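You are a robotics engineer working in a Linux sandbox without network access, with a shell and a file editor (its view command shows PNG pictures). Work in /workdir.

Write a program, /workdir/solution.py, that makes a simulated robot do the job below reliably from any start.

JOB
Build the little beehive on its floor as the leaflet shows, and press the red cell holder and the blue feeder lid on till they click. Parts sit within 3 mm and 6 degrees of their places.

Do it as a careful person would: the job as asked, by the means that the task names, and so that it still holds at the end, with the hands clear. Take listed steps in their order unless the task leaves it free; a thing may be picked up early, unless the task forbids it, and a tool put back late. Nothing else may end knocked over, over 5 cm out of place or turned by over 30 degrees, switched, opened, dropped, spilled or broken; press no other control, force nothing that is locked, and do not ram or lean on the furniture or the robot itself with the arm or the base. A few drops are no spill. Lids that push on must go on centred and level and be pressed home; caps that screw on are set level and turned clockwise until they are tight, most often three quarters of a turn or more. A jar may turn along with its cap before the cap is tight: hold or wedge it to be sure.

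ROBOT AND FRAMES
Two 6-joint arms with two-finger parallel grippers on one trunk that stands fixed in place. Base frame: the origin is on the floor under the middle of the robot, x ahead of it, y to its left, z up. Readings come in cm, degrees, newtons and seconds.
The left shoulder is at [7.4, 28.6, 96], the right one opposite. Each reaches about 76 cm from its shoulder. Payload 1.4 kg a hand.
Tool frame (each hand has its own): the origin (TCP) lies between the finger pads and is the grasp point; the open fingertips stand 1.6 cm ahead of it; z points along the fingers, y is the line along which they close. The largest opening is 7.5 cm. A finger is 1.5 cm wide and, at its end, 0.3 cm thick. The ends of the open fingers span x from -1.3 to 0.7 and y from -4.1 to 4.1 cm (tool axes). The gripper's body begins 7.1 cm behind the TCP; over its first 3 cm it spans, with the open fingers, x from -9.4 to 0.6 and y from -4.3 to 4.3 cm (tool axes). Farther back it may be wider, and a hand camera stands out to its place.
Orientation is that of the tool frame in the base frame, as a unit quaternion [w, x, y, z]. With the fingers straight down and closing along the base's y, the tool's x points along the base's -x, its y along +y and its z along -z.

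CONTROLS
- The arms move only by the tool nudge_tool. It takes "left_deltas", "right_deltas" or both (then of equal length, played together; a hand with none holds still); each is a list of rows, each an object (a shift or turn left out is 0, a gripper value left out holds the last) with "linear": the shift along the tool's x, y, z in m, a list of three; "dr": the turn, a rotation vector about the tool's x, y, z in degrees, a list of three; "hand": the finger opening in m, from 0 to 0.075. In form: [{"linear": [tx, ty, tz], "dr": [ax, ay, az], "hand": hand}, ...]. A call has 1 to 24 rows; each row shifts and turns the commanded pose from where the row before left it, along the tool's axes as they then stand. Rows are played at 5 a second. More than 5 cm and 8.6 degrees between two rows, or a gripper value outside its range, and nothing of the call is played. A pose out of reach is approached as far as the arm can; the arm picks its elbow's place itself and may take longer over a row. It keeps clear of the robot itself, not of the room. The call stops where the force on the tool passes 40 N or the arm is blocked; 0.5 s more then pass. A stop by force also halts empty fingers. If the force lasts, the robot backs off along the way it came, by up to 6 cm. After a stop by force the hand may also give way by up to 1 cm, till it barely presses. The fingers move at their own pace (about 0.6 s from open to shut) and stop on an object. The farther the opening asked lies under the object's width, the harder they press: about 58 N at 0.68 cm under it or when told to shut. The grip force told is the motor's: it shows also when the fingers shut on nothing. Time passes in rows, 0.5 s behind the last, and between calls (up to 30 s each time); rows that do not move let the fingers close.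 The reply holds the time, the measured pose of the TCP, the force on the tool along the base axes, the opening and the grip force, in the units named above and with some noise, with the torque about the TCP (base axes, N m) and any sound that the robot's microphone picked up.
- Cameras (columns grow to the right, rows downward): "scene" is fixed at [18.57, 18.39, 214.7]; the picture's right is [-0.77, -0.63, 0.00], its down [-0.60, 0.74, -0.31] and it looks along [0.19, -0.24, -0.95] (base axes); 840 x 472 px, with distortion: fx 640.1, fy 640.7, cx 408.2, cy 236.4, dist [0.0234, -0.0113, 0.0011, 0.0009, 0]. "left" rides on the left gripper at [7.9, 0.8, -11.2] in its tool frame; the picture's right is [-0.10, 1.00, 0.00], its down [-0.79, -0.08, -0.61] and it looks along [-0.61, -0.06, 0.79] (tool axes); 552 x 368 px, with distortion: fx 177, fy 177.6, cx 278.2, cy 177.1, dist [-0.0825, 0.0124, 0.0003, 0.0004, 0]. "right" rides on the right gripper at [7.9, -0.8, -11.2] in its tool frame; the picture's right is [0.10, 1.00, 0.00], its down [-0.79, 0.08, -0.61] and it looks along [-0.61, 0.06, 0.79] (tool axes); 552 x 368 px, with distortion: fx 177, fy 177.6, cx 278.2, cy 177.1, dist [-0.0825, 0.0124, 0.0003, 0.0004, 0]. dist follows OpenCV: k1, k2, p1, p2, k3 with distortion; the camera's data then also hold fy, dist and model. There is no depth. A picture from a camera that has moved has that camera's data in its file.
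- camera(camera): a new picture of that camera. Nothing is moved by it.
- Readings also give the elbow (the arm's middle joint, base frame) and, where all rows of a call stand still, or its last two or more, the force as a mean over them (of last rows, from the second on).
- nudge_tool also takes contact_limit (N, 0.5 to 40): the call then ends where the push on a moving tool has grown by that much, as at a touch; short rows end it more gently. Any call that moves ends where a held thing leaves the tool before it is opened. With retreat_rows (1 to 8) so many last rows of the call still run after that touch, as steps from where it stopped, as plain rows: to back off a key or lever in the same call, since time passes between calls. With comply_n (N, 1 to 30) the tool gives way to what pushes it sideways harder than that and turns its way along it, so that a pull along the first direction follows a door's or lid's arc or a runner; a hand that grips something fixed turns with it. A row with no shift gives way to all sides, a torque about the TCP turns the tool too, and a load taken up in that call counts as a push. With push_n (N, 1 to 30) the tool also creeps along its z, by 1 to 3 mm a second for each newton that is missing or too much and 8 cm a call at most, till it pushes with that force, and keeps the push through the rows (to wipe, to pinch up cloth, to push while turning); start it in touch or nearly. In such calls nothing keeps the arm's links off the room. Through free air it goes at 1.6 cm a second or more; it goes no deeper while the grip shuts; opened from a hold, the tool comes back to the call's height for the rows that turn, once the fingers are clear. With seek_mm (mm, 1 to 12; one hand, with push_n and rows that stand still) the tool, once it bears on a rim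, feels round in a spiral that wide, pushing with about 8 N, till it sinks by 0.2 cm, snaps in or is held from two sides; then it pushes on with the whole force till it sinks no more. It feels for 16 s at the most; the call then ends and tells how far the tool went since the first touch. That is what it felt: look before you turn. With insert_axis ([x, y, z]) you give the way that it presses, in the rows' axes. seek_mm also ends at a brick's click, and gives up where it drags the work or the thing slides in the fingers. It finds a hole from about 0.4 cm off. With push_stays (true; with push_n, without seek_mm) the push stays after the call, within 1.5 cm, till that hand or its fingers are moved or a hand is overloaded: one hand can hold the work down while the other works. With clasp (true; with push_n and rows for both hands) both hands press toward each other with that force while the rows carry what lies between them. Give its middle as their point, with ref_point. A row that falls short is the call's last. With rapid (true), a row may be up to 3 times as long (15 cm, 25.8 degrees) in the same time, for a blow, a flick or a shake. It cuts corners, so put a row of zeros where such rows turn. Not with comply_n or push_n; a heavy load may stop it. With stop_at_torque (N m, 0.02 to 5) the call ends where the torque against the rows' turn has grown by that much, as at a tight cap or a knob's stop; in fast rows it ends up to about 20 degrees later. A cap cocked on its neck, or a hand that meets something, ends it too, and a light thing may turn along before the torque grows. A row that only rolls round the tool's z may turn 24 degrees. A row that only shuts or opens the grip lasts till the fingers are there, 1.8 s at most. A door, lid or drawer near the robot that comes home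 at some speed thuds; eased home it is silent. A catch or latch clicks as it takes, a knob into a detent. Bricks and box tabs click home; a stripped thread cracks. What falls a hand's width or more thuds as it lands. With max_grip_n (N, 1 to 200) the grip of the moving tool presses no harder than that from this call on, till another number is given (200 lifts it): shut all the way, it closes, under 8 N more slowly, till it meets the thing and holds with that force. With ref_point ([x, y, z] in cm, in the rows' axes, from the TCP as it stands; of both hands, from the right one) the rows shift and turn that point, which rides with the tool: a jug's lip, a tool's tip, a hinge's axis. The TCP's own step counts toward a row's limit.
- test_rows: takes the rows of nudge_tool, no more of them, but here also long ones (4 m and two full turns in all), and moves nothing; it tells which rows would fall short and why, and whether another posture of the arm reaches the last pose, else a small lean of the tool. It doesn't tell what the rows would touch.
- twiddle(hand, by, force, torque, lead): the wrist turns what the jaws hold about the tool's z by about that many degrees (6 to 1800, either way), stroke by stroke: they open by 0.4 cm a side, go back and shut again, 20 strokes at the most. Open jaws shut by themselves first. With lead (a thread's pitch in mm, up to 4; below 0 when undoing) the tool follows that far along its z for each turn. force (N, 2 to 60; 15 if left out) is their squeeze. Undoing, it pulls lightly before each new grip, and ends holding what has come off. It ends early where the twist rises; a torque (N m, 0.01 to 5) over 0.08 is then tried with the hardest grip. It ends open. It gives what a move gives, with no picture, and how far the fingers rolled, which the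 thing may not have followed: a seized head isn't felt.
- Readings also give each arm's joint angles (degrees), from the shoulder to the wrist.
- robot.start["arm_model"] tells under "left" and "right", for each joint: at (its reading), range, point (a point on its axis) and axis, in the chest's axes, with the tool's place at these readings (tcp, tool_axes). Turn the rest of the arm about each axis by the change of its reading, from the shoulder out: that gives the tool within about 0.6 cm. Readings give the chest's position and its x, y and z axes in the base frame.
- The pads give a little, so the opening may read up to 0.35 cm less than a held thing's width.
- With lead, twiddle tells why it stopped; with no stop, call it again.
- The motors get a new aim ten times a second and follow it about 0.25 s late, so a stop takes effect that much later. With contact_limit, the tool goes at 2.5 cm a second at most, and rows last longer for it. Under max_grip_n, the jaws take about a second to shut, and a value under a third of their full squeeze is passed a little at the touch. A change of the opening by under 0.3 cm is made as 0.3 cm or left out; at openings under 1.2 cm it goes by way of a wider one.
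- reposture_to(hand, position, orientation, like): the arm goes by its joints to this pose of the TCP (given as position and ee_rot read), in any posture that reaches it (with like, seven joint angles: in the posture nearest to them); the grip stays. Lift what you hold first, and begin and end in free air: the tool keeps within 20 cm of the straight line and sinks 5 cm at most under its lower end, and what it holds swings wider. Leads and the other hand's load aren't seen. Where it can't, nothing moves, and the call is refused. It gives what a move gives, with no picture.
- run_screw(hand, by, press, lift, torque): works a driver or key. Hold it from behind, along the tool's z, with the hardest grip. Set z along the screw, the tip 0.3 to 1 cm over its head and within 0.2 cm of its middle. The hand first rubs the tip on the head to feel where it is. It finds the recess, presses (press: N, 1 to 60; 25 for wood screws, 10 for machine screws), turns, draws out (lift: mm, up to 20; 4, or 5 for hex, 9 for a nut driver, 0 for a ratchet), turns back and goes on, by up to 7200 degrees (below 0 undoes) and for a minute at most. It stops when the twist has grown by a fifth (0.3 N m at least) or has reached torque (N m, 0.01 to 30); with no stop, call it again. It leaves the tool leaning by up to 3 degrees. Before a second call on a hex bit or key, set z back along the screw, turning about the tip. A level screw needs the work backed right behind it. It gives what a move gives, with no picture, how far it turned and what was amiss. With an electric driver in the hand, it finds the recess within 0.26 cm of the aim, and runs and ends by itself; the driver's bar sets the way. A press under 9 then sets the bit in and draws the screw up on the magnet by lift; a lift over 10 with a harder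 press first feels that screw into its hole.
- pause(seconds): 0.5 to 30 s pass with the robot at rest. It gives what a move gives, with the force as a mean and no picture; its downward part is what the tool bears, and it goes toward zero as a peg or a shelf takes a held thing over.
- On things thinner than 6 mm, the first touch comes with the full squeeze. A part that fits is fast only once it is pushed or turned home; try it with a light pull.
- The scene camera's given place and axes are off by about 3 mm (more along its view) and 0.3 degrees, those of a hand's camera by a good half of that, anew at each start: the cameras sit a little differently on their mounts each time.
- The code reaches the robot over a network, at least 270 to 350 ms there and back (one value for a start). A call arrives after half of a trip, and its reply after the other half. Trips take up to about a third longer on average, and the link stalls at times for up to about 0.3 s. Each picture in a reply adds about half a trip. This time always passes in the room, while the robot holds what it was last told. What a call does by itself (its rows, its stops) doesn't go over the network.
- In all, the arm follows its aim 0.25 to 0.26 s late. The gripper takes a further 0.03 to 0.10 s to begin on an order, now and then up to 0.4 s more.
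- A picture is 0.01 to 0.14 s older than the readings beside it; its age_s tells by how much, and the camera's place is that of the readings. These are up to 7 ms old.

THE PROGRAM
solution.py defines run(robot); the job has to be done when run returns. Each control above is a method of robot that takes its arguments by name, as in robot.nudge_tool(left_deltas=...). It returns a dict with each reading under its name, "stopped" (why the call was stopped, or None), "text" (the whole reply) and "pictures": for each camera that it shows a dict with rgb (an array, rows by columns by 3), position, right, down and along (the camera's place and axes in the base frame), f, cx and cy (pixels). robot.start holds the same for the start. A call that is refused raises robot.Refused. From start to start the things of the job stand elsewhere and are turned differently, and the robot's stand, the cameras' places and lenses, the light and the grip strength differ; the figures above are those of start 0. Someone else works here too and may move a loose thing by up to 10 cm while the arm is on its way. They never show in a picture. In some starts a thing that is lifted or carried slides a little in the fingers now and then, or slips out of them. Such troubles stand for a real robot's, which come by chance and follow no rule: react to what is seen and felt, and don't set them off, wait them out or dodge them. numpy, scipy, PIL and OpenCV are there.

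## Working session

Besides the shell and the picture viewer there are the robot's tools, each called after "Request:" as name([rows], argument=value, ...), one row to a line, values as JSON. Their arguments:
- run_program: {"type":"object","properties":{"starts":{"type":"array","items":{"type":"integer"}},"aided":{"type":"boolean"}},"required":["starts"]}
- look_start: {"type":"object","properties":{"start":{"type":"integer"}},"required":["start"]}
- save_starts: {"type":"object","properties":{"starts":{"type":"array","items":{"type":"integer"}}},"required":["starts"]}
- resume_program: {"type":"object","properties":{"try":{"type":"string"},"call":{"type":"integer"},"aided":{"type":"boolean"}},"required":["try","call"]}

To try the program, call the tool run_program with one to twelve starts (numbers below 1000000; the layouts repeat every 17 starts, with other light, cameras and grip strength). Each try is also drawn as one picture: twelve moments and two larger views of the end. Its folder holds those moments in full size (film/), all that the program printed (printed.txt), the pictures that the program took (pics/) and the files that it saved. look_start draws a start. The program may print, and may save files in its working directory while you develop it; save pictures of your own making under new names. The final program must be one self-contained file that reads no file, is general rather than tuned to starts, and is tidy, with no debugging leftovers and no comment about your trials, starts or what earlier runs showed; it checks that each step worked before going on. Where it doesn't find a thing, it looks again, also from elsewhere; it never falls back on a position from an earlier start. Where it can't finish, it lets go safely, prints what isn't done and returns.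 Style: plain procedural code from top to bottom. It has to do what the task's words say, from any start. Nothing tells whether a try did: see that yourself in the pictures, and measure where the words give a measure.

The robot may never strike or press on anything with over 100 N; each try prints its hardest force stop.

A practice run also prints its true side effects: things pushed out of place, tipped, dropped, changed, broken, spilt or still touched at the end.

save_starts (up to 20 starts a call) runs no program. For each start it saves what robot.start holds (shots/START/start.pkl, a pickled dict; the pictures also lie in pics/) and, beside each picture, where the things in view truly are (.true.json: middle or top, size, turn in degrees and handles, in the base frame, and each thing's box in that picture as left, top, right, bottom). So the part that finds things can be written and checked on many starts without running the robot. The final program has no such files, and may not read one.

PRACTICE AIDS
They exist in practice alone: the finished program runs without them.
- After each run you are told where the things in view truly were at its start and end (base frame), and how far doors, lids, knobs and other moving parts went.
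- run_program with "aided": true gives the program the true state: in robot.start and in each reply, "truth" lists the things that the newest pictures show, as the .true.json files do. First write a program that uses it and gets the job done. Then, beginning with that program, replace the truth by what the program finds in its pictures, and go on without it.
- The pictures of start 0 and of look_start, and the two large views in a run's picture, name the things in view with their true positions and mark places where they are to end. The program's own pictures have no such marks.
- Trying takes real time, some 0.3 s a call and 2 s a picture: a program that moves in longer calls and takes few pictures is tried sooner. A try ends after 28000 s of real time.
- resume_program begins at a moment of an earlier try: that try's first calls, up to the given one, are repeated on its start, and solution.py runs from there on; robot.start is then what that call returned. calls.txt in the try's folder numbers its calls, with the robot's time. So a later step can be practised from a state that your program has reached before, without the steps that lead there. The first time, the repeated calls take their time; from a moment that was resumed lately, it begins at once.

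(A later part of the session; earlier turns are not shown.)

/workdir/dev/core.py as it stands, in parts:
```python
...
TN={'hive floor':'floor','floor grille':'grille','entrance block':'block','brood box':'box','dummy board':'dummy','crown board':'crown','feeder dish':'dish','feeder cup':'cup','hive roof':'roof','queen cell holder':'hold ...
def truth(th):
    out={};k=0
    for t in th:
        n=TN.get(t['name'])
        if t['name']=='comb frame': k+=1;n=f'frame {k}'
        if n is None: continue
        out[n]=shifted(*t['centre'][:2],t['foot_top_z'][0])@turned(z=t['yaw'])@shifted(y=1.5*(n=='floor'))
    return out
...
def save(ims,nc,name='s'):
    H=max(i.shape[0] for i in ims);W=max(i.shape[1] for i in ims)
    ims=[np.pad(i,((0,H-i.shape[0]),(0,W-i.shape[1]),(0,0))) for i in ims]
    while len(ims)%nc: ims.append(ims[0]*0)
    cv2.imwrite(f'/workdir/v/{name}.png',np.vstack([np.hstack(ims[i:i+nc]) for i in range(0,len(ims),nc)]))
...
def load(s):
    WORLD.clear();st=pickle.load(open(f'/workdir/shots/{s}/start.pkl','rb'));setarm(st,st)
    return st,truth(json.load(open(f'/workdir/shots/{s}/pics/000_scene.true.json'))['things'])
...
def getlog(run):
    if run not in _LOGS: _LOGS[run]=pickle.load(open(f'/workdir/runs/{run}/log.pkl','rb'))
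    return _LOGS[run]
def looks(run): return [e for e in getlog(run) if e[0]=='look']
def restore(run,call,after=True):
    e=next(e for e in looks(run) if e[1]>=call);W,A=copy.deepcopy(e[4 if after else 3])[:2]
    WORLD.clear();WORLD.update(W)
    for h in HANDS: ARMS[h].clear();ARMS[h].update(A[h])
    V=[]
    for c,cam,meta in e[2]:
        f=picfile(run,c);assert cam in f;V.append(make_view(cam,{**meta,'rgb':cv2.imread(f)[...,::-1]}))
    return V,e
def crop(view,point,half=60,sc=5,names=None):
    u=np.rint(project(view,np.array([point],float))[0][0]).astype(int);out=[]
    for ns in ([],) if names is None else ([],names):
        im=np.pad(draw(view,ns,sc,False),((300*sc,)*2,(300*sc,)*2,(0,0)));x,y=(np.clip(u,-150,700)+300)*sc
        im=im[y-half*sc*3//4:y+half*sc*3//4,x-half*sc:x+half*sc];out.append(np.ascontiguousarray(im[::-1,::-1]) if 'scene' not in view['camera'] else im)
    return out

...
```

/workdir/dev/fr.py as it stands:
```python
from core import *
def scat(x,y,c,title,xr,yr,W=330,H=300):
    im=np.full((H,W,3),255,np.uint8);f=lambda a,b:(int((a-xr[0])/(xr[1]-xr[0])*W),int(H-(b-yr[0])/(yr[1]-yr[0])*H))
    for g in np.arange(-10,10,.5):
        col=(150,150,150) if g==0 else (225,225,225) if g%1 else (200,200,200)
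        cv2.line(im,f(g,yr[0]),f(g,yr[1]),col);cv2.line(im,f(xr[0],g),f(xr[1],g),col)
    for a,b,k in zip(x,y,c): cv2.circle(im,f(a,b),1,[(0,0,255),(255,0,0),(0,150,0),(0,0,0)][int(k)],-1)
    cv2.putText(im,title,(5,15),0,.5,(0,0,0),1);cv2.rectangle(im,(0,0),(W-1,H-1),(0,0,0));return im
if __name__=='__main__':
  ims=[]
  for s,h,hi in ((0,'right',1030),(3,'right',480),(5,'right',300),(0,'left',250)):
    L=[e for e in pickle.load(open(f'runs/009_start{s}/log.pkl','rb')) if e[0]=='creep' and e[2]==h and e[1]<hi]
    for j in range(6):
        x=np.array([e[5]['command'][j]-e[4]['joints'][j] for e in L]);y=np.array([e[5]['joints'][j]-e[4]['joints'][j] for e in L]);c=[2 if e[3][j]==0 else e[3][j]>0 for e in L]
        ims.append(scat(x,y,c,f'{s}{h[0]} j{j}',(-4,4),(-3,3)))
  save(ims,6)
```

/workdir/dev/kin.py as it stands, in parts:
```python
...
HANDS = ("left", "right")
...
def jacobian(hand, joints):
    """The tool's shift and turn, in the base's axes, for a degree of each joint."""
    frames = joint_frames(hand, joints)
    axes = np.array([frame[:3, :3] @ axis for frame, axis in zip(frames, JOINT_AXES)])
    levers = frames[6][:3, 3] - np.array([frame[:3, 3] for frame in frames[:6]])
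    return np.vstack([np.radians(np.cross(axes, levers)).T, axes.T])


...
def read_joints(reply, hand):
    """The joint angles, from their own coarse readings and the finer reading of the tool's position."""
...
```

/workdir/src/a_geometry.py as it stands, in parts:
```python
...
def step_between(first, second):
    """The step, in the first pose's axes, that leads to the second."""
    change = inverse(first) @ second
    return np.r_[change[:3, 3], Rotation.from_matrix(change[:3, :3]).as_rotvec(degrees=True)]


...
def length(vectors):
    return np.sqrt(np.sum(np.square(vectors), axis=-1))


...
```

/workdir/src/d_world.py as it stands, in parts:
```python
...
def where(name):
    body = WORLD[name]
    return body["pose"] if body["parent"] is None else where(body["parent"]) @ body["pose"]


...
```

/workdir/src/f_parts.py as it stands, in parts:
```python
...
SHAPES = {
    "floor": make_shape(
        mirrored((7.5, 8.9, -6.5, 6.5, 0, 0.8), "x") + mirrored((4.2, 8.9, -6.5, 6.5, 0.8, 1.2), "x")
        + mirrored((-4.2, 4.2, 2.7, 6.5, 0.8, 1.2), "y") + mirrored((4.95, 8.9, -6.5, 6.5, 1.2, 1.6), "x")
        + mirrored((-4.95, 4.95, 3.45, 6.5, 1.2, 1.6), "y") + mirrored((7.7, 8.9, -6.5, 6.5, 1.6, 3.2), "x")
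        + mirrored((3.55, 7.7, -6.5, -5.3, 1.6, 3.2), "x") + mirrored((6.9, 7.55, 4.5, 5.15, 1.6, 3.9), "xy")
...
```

View /workdir/v/s.png

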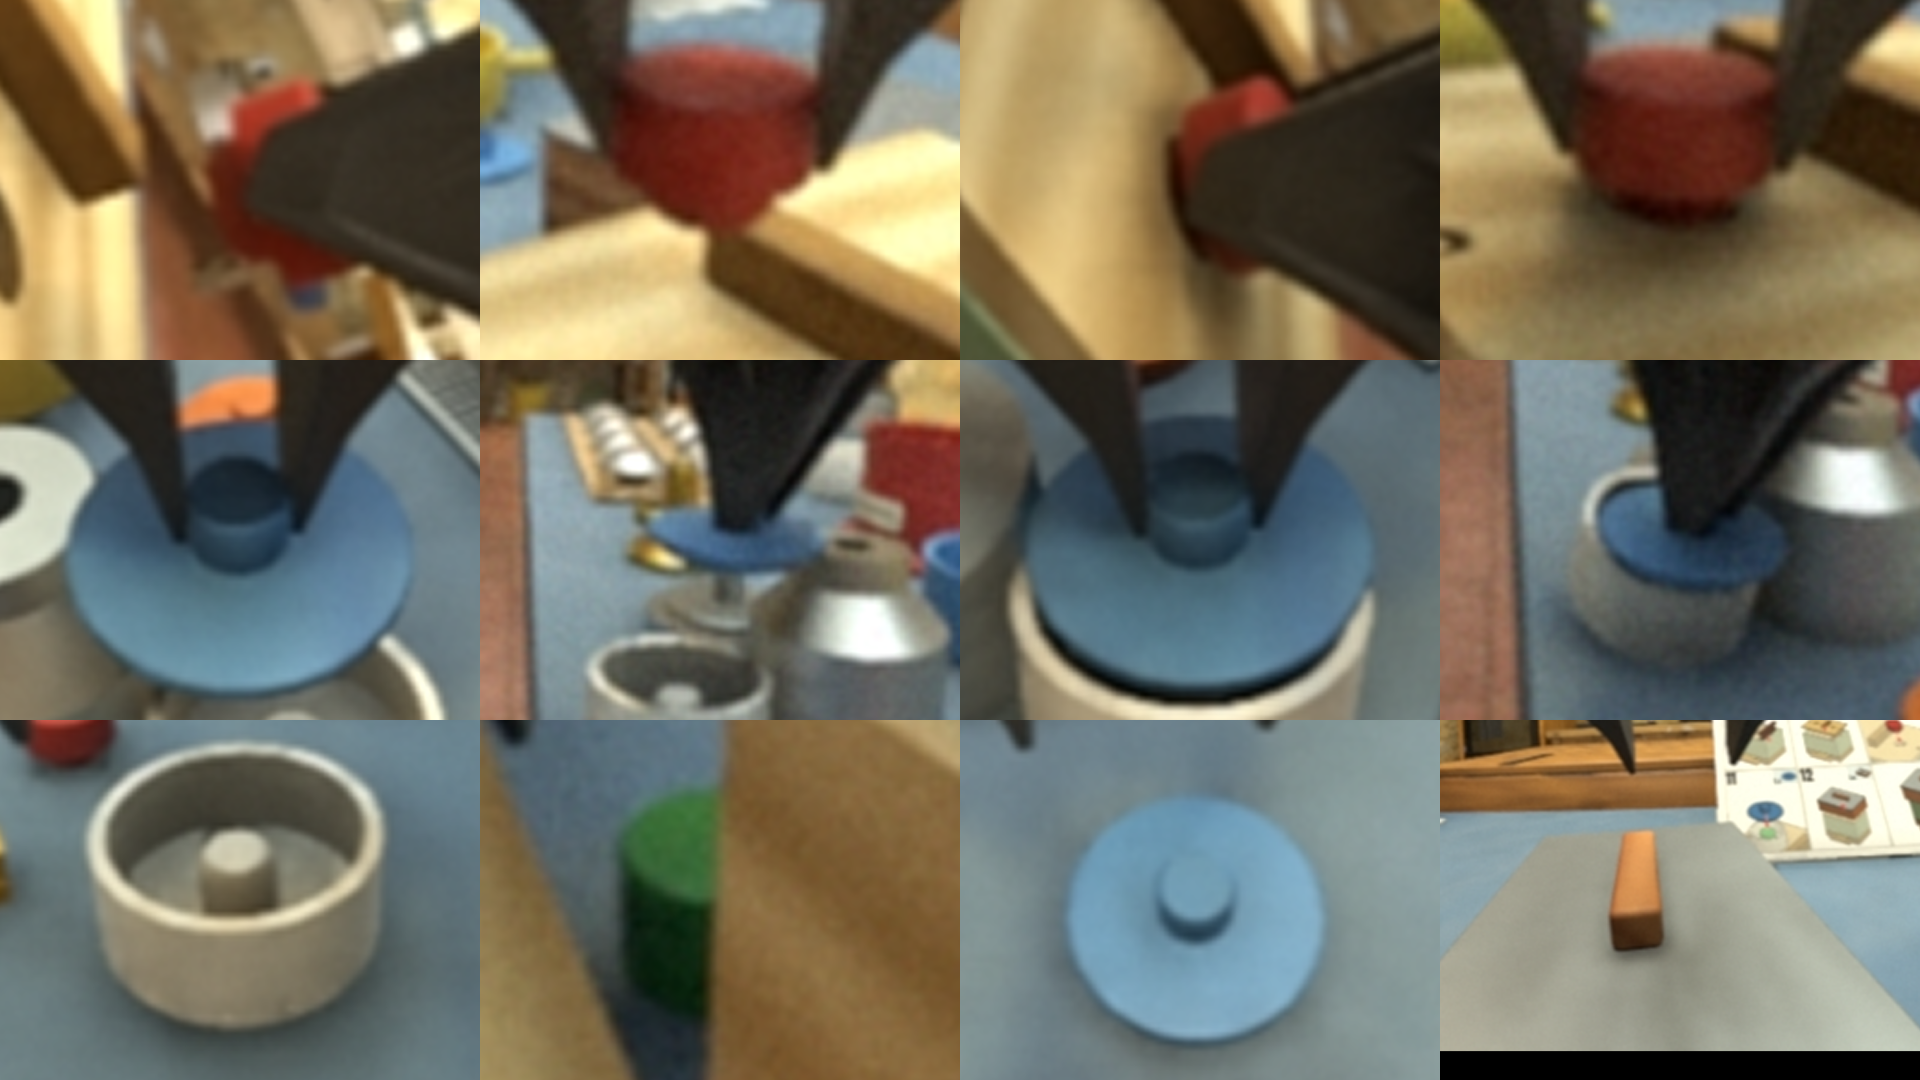

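```bash
cd /workdir; grep -c SOUND runs/009_start*/trace.txt; python - <<'E'
import pickle,collections
for s in (0,3,5):
    L=pickle.load(open(f'/workdir/runs/009_start{s}/log.pkl','rb'));c=collections.Counter()
    for e in L:
        if e[0]=='call':
            for k in e[3]:
                c[k]+=1
    print({k:v for k,v in c.items() if v<200})
L=pickle.load(open(f'/workdir/runs/009_start0/log.pkl','rb'))
for e in L:
    if e[0]=='look' and e[1] in (1041,1060,1083,1096,1099,1212,1283,1295):
        print(e[1],[(t['name'][:8],t['centre'],t['yaw'],t['tilt'],{k:v for k,v in t.items() if k not in('name','centre','yaw','tilt','size','box','foot_top_z')}) for t in (e[7]['things'] if isinstance(e[7],dict) else e[7]) if t['name'] in('queen cell holder','crown board','brood box','feeder lid','feeder dish')])
E
cat runs/009_start0/printed.txt | head; sed -n 1083,1090p runs/009_start0/calls.txt; ls runs/009_start0/pics | grep json | tail -3
```

```text
runs/009_start0/trace.txt:0
runs/009_start13/trace.txt:0
runs/009_start3/trace.txt:0
runs/009_start5/trace.txt:0
{'left_mean force': 130, 'right_mean force': 130, 'left hand out of reach, approached as far as the arm can': 6, 'stopped in row 2 (left hand)': 1, 'stopped in row 2 (right hand)': 1}
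{'left_mean force': 104, 'right_mean force': 104, 'stopped in row 6 (right hand)': 15, 'stopped in row 5 (right hand)': 11, 'stopped in row 7 (right hand)': 7, 'stopped in row 8 (right hand)': 23, 'stopped in row 9 (right hand)': 22, 'stopped in row 10 (right hand)': 7, 'stopped in row 2 (right hand)': 4, 'stopped in row 3 (right hand)': 18, 'stopped in row 4 (right hand)': 8, 'left hand out of reach, approached as far as the arm can': 14, 'stopped in row 5 (left hand)': 1}
{'left_mean force': 66, 'right_mean force': 66, "left joints allow a turn about the tool's z of": 69, 'left hand out of reach, approached as far as the arm can': 25, 'right hand out of reach, approached as far as the arm can': 120, 'stops so far': 187, 'stopped in row 9 (right hand)': 1, 'stopped in row 22 (right hand)': 1}
1041 [('brood bo', [41.9, -10.9, 81.9], -178.0, 0, {}), ('crown bo', [41.8, -11.0, 87.2], -178.0, 0, {}), ('feeder d', [34.3, 45.4, 75.5], -55.0, 0, {}), ('queen ce', [43.9, -23.3, 75.0], -117.0, 0, {}), ('feeder l', [52.8, 28.3, 74.9], -175.0, 0, {})]
1060 [('brood bo', [41.9, -10.9, 81.9], -178.0, 0, {}), ('crown bo', [41.8, -11.0, 87.2], -178.0, 0, {}), ('feeder d', [34.3, 45.4, 75.5], -55.0, 0, {}), ('queen ce', [36.7, -11.7, 91.5], -148.0, 1, {}), ('feeder l', [52.8, 28.3, 74.9], -175.0, 0, {})]
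1083 [('brood bo', [41.8, -10.9, 81.9], -177.0, 0, {}), ('crown bo', [41.9, -11.0, 87.2], -178.0, 0, {}), ('feeder d', [34.3, 45.4, 75.5], -55.0, 0, {}), ('queen ce', [37.1, -11.2, 87.7], -138.0, 2, {}), ('feeder l', [52.8, 28.3, 74.9], -175.0, 0, {})]
1096 [('brood bo', [41.9, -10.9, 81.9], -178.0, 0, {}), ('crown bo', [42.0, -10.9, 87.2], -178.0, 0, {}), ('feeder d', [34.3, 45.4, 75.5], -55.0, 0, {}), ('queen ce', [37.1, -11.2, 87.3], -140.0, 3, {}), ('feeder l', [52.8, 28.3, 74.9], -175.0, 0, {})]
1099 [('brood bo', [41.9, -10.9, 81.9], -178.0, 0, {}), ('crown bo', [42.0, -10.9, 87.2], -178.0, 0, {}), ('feeder d', [34.3, 45.4, 75.5], -55.0, 0, {}), ('queen ce', [37.1, -11.2, 87.3], -140.0, 3, {}), ('feeder l', [52.8, 28.3, 74.9], -175.0, 0, {})]
1212 [('brood bo', [41.9, -10.9, 81.9], -178.0, 0, {}), ('crown bo', [38.4, -15.8, 87.4], 106.0, 7, {}), ('feeder d', [34.3, 45.4, 75.5], -55.0, 0, {}), ('queen ce', [37.0, -11.1, 88.1], 144.0, 4, {}), ('feeder l', [52.8, 28.3, 74.9], -175.0, 0, {})]
1283 [('brood bo', [41.9, -10.6, 81.9], -178.0, 0, {}), ('crown bo', [37.6, -25.3, 80.0], 92.0, 34, {}), ('feeder d', [34.4, 45.5, 75.7], -54.0, 16, {}), ('queen ce', [37.4, -21.4, 82.9], 135.0, 31, {}), ('feeder l', [34.9, 44.3, 77.7], -142.0, 3, {})]
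1295 [('brood bo', [41.9, -10.6, 81.9], -178.0, 0, {}), ('crown bo', [37.6, -25.3, 80.0], 92.0, 34, {}), ('feeder d', [34.4, 45.5, 75.7], -55.0, 16, {}), ('queen ce', [37.4, -21.4, 82.9], 135.0, 31, {}), ('feeder l', [35.0, 44.2, 77.7], -143.0, 0, {})]
not done: grille
not done: dummy
not done: crown
not done: holder
not done: dish
not done: cup
not done: lid
not done: roof
cpu 239
1083 1854.8 s camera
1084 1857.8 s nudge_tool
1085 1859.7 s nudge_tool
1086 1861.6 s nudge_tool
1087 1863.4 s nudge_tool
1088 1864.7 s nudge_tool
1089 1865.7 s reposture_to
1090 1867.2 s nudge_tool
993_right.json
995_left.json
996_right.json
```

```bash
cd /workdir; ls -t v | head -30; ls pics | head; export OMP_NUM_THREADS=1 OPENBLAS_NUM_THREADS=1; cat > dev/t.py <<'E'
from core import *
ims=[]
for c,n,h in((1096,'holder',30),(1099,'holder',30),(1103,'holder',30),(1110,'holder',30),(1114,'holder',30),(1046,'holder',30),(1049,'holder',30),(1056,'holder',30)):
    V,e=restore('009_start0',c)
    for v in V: ims+=[cv2.resize(i,(480,360),interpolation=cv2.INTER_CUBIC) for i in crop(v,where(n)[:3,3]+(0,0,.9),h,6)]
save(ims,4)
E
python dev/t.py
```

```text
s.png
f15.png
f9.png
f14.png
f8.png
f13.png
f5.png
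f12.png
f4.png
f11.png
f2.png
f10.png
f1.png
f7.png
f16.png
f6.png
f3.png
f0.png
s2.png
s1.png
c.png
b.png
a.png
```

View /workdir/v/s.png

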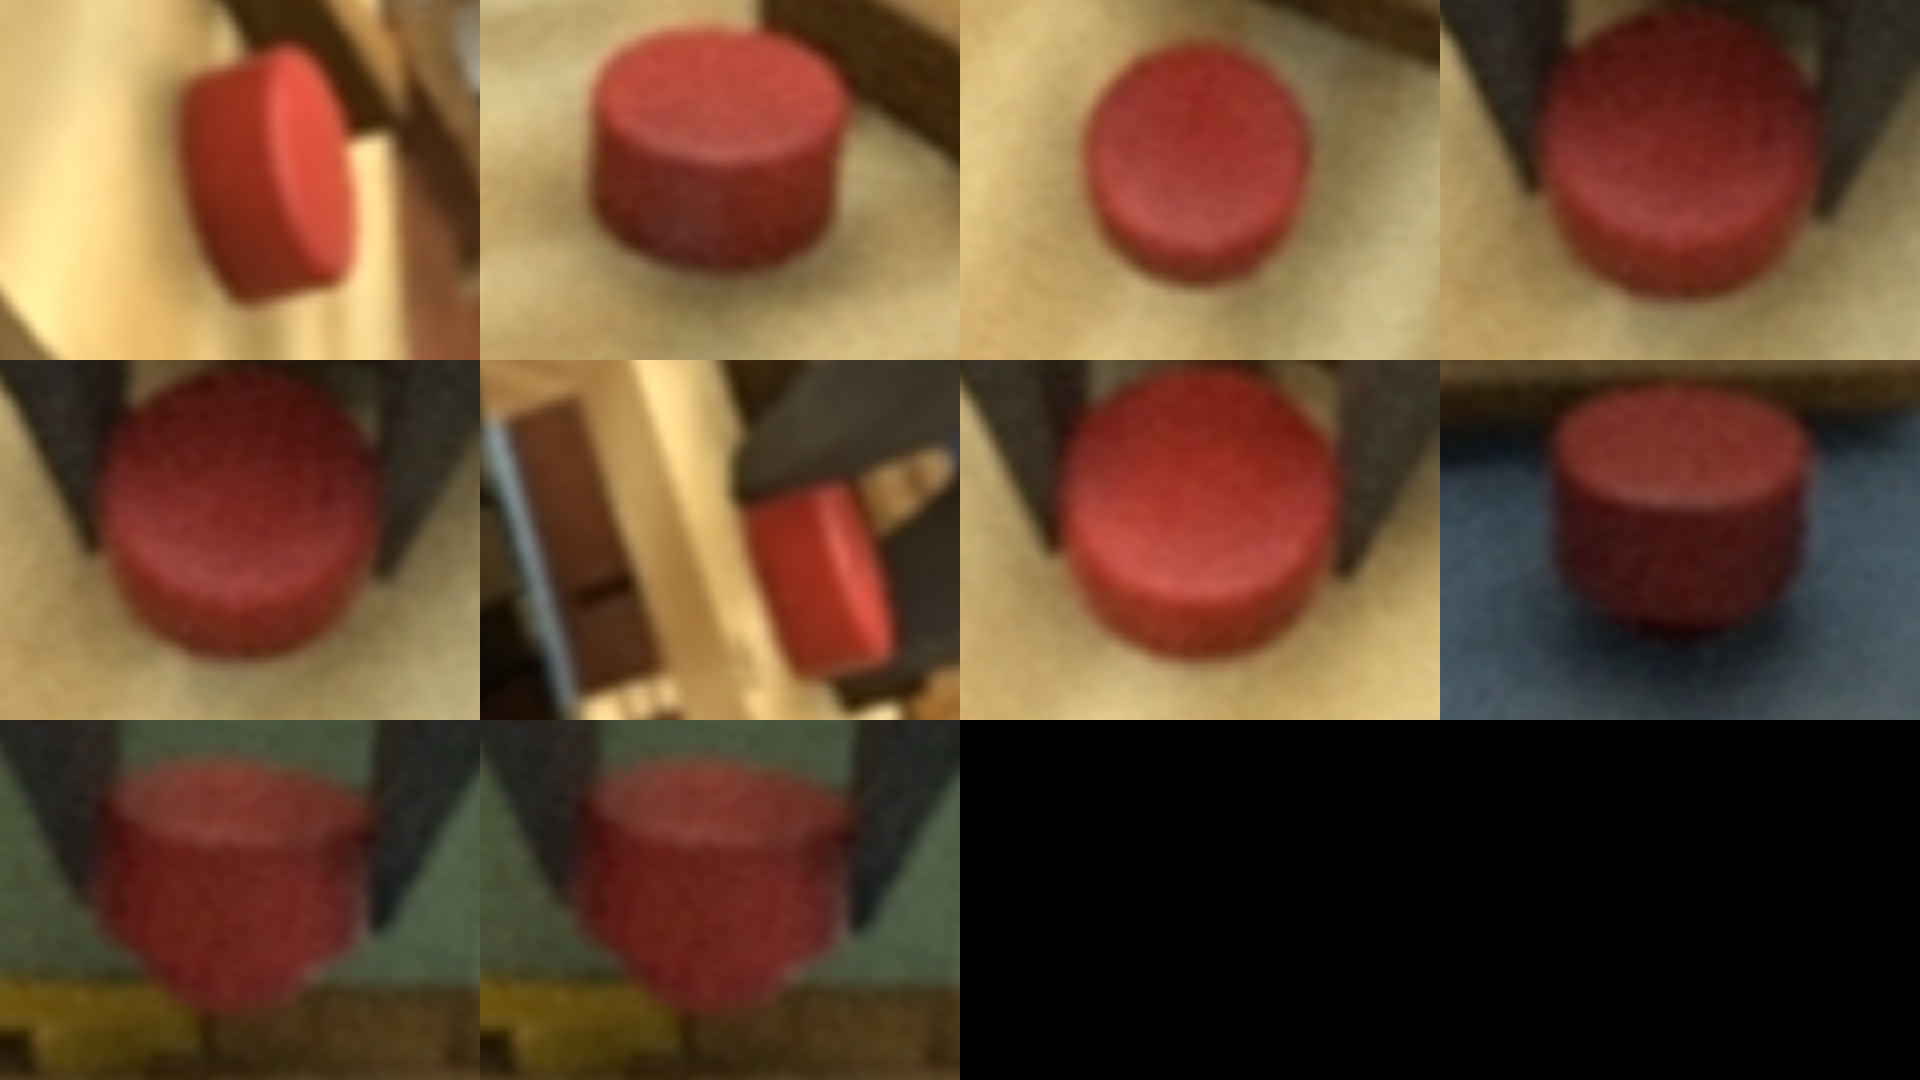

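```bash
cd /workdir; export OMP_NUM_THREADS=1 OPENBLAS_NUM_THREADS=1; cat > dev/t.py <<'E'
from core import *
for s,hi in ((0,1215),(3,520),(5,330),(13,170)):
    run=f'009_start{s}';prev={};inh={}
    for e in looks(run):
        if e[1]>hi: break
        th=e[7]['things'] if isinstance(e[7],dict) else e[7];W=e[4][0]
        for t in th:
            n=TN.get(t['name'],t['name'])
            if n=='comb frame': continue
            held=n in W and W[n]['parent'] in HANDS
            c=np.array(t['centre'])
            if n in prev and not held and not prev[n][1] and length(c-prev[n][0])>.6: print(s,e[1],n,'moved',prev[n][0],c,t['yaw'],t['tilt'])
            prev[n]=(c,held)
        for n in W:
            if n in SHAPES and W[n]['parent'] in HANDS:
                if n in inh:
                    d=step_between(inh[n],W[n]['pose'])
                    if length(d[:3])>.25 or length(d[3:])>3: print('   ',s,e[1],n,'slid',d)
                inh[n]=W[n]['pose']
            else: inh.pop(n,None)
X=[];Y=[]
for s in (0,3):
    L=[e for e in getlog(f'009_start{s}') if e[0]=='call' and e[2]=='nudge_tool']
    for a,b in zip(L,L[1:]):
        for h in HANDS:
            r=a[3];F=np.array(r[h+'_contact_force']);q=read_joints(r,h)
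            if r['stopped'] or b[1]!=a[1]+1 and 0: continue
            J=jacobian(h,q);tau=np.degrees(J[:3].T@F)/100+J[3:].T@np.array(r[h+'_wrist_torque']);lead=b[4][h]-q
            if np.abs(lead).max()<14 and length(F)>3 and (s==0 and a[1]<1100 and h=='right' or s==3 and a[1]<505): X.append(lead);Y.append(tau)
X,Y=np.array(X),np.array(Y)
from fr import scat
save([scat(X[:,j],-Y[:,j],np.zeros(len(X)),f'j{j}',(-10,10) if j<3 else (-5,5),(-10,10) if j<3 else (-2,2)) for j in range(6)],6)
for j in range(6): print(j,np.polyfit(np.radians(X[:,j]),-Y[:,j],1))
E
python dev/t.py
```

```text
0 74 bowl hood moved [39.  46.5 77.4] [40.7 47.1 77.4] -90.0 0
0 190 grille moved [36.8 32.1 75.4] [36.7 29.8 74.8] -25.0 0
0 743 float moved [39.1 37.1 75.2] [41.7 37.5 75.2] -112.0 0
0 1110 crown moved [ 42.  -10.9  87.2] [ 41.8 -10.8  92.1] -178.0 2
0 1114 crown moved [ 41.8 -10.8  92.1] [ 38.2 -15.2  92.1] 103.0 4
0 1118 crown moved [ 38.2 -15.2  92.1] [ 38.2 -15.5  90.7] 110.0 1
0 1123 crown moved [ 38.2 -15.5  90.7] [ 37.9 -15.6  89.1] 109.0 2
0 1134 crown moved [ 38.3 -15.5  88.8] [ 38.5 -15.4  87.6] 110.0 4
0 1139 crown moved [ 38.5 -15.4  87.6] [ 39.  -15.2  88.9] 110.0 4
0 1143 crown moved [ 39.  -15.2  88.9] [ 38.7 -15.4  88.1] 114.0 5
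0 1157 crown moved [ 39.1 -15.3  87.6] [ 38.6 -15.4  88.6] 112.0 3
0 1171 crown moved [ 38.4 -15.5  87.6] [ 38.6 -15.5  88.3] 112.0 4
0 1180 crown moved [ 38.6 -15.5  88.3] [ 38.6 -15.5  87.5] 109.0 4
0 1184 crown moved [ 38.6 -15.5  87.5] [ 38.6 -15.8  88.5] 106.0 4
0 1193 crown moved [ 38.5 -15.8  88.2] [ 38.4 -15.9  87.5] 103.0 4
0 1196 crown moved [ 38.4 -15.9  87.5] [ 38.3 -15.8  88.1] 105.0 5
3 43 cream spout moved [46.4 49.  76.2] [45.9 50.  76.2] -93.0 0
3 155 cream spout moved [45.9 50.  76.2] [45.6 50.6 76.2] -95.0 0
5 322 box moved [ 50.2 -27.8  78.9] [ 49.  -33.   78.9] 8.0 0
5 330 box moved [ 49.  -33.   78.9] [ 47.7 -33.4  78.9] 4.0 0
0 [3.99 0.04]
1 [23.38  0.15]
2 [64.99 -0.27]
3 [ 4.76 -0.05]
4 [ 4.74 -0.  ]
5 [ 5.05 -0.01]
```

View /workdir/v/s.png

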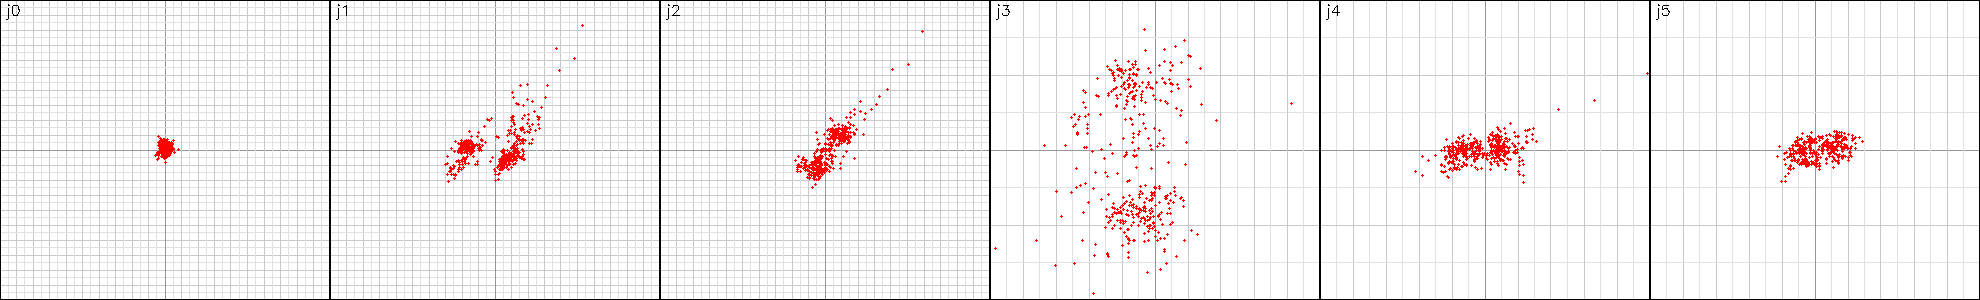

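```bash
cd /workdir; export OMP_NUM_THREADS=1 OPENBLAS_NUM_THREADS=1; cat > dev/t.py <<'E'
from core import *
L=[e for e in getlog(f'009_start0') if e[0]=='call']
for a,b in zip(L,L[1:]):
    for h,rs in (('right',range(1080,1088)),('left',list(range(1280,1288))+list(range(1350,1356))+[62,63,64])):
        if a[1] in rs:
            r=a[3];F=np.array(r[h+'_contact_force']);q=read_joints(r,h)
            J=jacobian(h,q);tau=np.degrees(J[:3].T@F)/100+J[3:].T@np.array(r[h+'_wrist_torque']);lead=b[4][h]-q
            print(a[1],'q',q,'lead',lead,'tau',-tau,'F',F,r[h+'_wrist_torque'])
E
python dev/t.py
```

```text
62 q [ 31.9    7.19 143.76  -7.42  17.7   32.6 ] lead [-0.05  2.75  1.46  2.83 -0.06  0.05] tau [-0.24  3.61  2.09  0.71 -0.07 -0.06] F [-4.  -1.5 12.6] [0.21, -0.09, 0.07]
63 q [ 31.86   8.17 143.77  -7.53  17.36  32.51] lead [-0.01  5.7   2.09  7.05 -1.68 -0.6 ] tau [ 0.05  6.93  3.45  1.1  -0.48 -0.04] F [-8.5 -4.8 24.9] [0.37, -0.34, 0.08]
64 q [ 31.96   8.9  143.31  -7.97  17.5   32.61] lead [-0.12  9.1   3.52  8.91 -2.45 -0.95] tau [-0.17  6.83  3.67  1.25 -0.32 -0.1 ] F [-7.6 -3.6 23.9] [0.37, -0.27, 0.07]
1080 q [ 25.85   2.11 130.11  11.6  -17.38 -25.61] lead [0.41 0.86 1.04 0.14 0.69 1.08] tau [ 0.49  1.11  0.73  0.09 -0.11  0.03] F [-0.5 -1.9  3.6] [0.0, 0.03, 0.01]
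1081 q [ 25.86   2.1  130.19  11.49 -17.28 -25.6 ] lead [0.41 1.18 1.53 0.25 0.62 1.08] tau [-0.06  1.71  1.18  0.16  0.16 -0.03] F [-1.6 -0.8  5.6] [-0.05, 0.05, 0.01]
1084 q [ 25.69   2.18 130.43  11.15 -17.2  -25.6 ] lead [0.23 1.98 2.82 1.4  1.29 0.64] tau [ 0.06  3.4   2.69  0.6   0.26 -0.05] F [-1.9 -1.3 10.7] [-0.02, 0.07, -0.01]
1085 q [ 25.63   2.02 131.86   9.16 -17.07 -25.61] lead [0.12 3.93 3.28 4.14 2.24 0.72] tau [-0.2   5.3   3.56  0.61  0.54 -0.08] F [-5.4 -2.6 17. ] [0.0, 0.0, 0.02]
1086 q [ 25.59   2.16 133.18   7.37 -17.09 -25.31] lead [0.1  5.32 5.04 5.14 3.32 0.53] tau [ 0.34  8.29  5.69  1.08  0.67 -0.08] F [-7.1 -5.6 26.9] [0.09, 0.12, 0.1]
1087 q [ 25.27   1.77 135.02   5.12 -17.87 -24.41] lead [0.39 7.27 5.9  6.59 4.94 0.01] tau [ 0.5  11.2   7.9   1.68  1.02 -0.15] F [-9.  -7.5 36.8] [0.15, 0.24, 0.16]
1280 q [ 22.68  22.6  122.07  30.47   7.61  79.8 ] lead [-0.68  1.9   0.59 -1.76 -0.79 -0.63] tau [-0.17  0.34 -0.29 -0.43  0.1   0.08] F [-1.7 -0.3  2.2] [-0.03, 0.04, 0.01]
1281 q [ 22.21  23.08 122.06  29.83   7.3   79.21] lead [-0.21  2.32  0.59 -2.11 -0.59 -0.04] tau [-0.14  1.22  0.33 -0.39  0.21  0.04] F [-1.5 -0.2  5.1] [-0.01, 0.1, -0.02]
1284 q [ 22.13  23.09 122.09  29.9    7.58  79.  ] lead [-0.74  2.69  1.74 -0.77  1.12 -0.15] tau [-0.23  2.59  2.03  0.28  0.29 -0.07] F [0.8 1.2 8.2] [-0.06, 0.1, -0.01]
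1285 q [ 22.07  23.24 122.16  29.75   7.62  79.01] lead [-0.77  4.07  2.7  -0.44  2.15 -0.47] tau [-0.19  4.46  3.26  0.39  0.44 -0.11] F [ 0.8  1.1 14.2] [0.0, 0.07, -0.02]
1286 q [ 22.07  23.39 122.35  29.62   7.67  79.02] lead [-0.83  5.59  3.59 -0.33  2.95 -0.57] tau [-0.28  6.63  4.61  0.39  0.57 -0.08] F [ 0.6  1.2 21.6] [-0.06, 0.09, 0.01]
1287 q [ 22.    23.81 122.59  29.54   7.71  79.01] lead [-0.76  6.61  4.35 -0.33  3.65 -0.61] tau [-0.18  8.27  5.59  0.36  0.67 -0.03] F [ 0.7  0.8 27.3] [-0.02, 0.12, 0.05]
1352 q [ 15.55  22.34 122.39  36.27   2.13  97.21] lead [-0.01  1.77  0.73 -0.35  0.9   0.13] tau [ 0.06  0.36  0.14 -0.1   0.05 -0.05] F [-0.3 -0.1  1.5] [-0.01, 0.02, -0.07]
1353 q [ 15.78  23.42 123.26  36.26   3.82  97.31] lead [-0.19  3.19  1.52 -0.44  1.99  0.02] tau [ 0.4   2.69  2.11  0.29  0.25 -0.06] F [ 1.6 -0.7  8.6] [0.16, 0.02, -0.02]
1354 q [ 15.78  23.61 123.41  36.1    3.91  97.3 ] lead [ 0.04  5.4   2.97 -0.57  4.39  0.34] tau [0.28 5.57 3.75 0.18 0.82 0.  ] F [ 0.9 -0.6 18.8] [0.38, -0.05, -0.01]
1355 q [ 15.79  23.82 123.76  36.     4.02  97.32] lead [ 0.04  6.57  3.49 -0.72  5.45  0.4 ] tau [ 0.53  7.08  4.36 -0.1   0.94  0.06] F [ 0.2 -1.8 24.8] [0.49, -0.08, -0.01]
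```

```bash
cd /workdir; export OMP_NUM_THREADS=1 OPENBLAS_NUM_THREADS=1; cat > dev/t.py <<'E'
from core import *
for s,cs in ((0,(246,354,740,1041)),(3,(230,300,400,470)),(5,(290,))):
    for c in cs:
        e=next(e for e in looks(f'009_start{s}') if e[1]>=c);th=e[7]['things'] if isinstance(e[7],dict) else e[7];T=truth(th)
        if 'floor' in T: print(s,e[1],' '.join(f"{n}{step_between(T['floor'],p)[[0,1,2]]}" for n,p in T.items() if length(step_between(T['floor'],p)[:2])<8 and n!='floor'))
V,e=restore('009_start0',226);ims=[]
for r,c in (('009_start0',204),('009_start0',262),('009_start0',106),('009_start3',170)):
    V,e=restore(r,c)
    for v in V: ims+=[cv2.resize(i,(640,480),interpolation=cv2.INTER_AREA) for i in crop(v,where('floor')[:3,3]+(0,0,1.5),100,4)]
save(ims,3)
E
python dev/t.py
```

```text
0 246 block[-0.05 -5.9   1.4 ]
0 354 block[ 0.05 -5.9   1.4 ] box[ 0.15 -0.    3.  ]
0 740 block[ 0.05 -5.9   1.4 ] box[-0.04  0.1   3.  ] frame 1[-3.05  0.11  4.3 ] frame 2[-0.05  0.    4.3 ] frame 3[2.96 0.1  4.3 ] frame 4[5.96 0.09 4.3 ] dummy[-6.15  0.12  4.3 ]
0 1041 block[ 0.04 -6.    1.4 ] box[-0.05 -0.1   3.  ] frame 1[-3.05 -0.09  4.3 ] frame 2[-0.15 -0.19  4.3 ] frame 3[2.85 0.   4.3 ] frame 4[ 5.95 -0.11  4.3 ] dummy[-6.15 -0.08  4.3 ] crown[-0.15 -0.19 12.  ]
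3 234 grille[ 0.07 -0.03  0.8 ] block[ 0.07 -5.86  4.  ]
3 300 grille[ 0.07 -0.03  0.8 ] block[ 0.1  -5.99  1.4 ] box[0.22 0.23 5.3 ]
3 408 grille[ 0.07 -0.03  0.8 ] block[ 0.1  -5.99  1.4 ] box[0.12 0.06 3.  ] frame 4[6.   0.14 4.3 ]
3 476 grille[ 0.07 -0.03  0.8 ] block[ 0.1  -5.99  1.4 ] box[0.12 0.06 3.  ] frame 3[3.04 0.06 4.3 ] frame 4[6.14 0.18 4.3 ]
5 295 grille[-0.06  0.11  0.8 ] block[ 0.14 -5.63  5.7 ]
```

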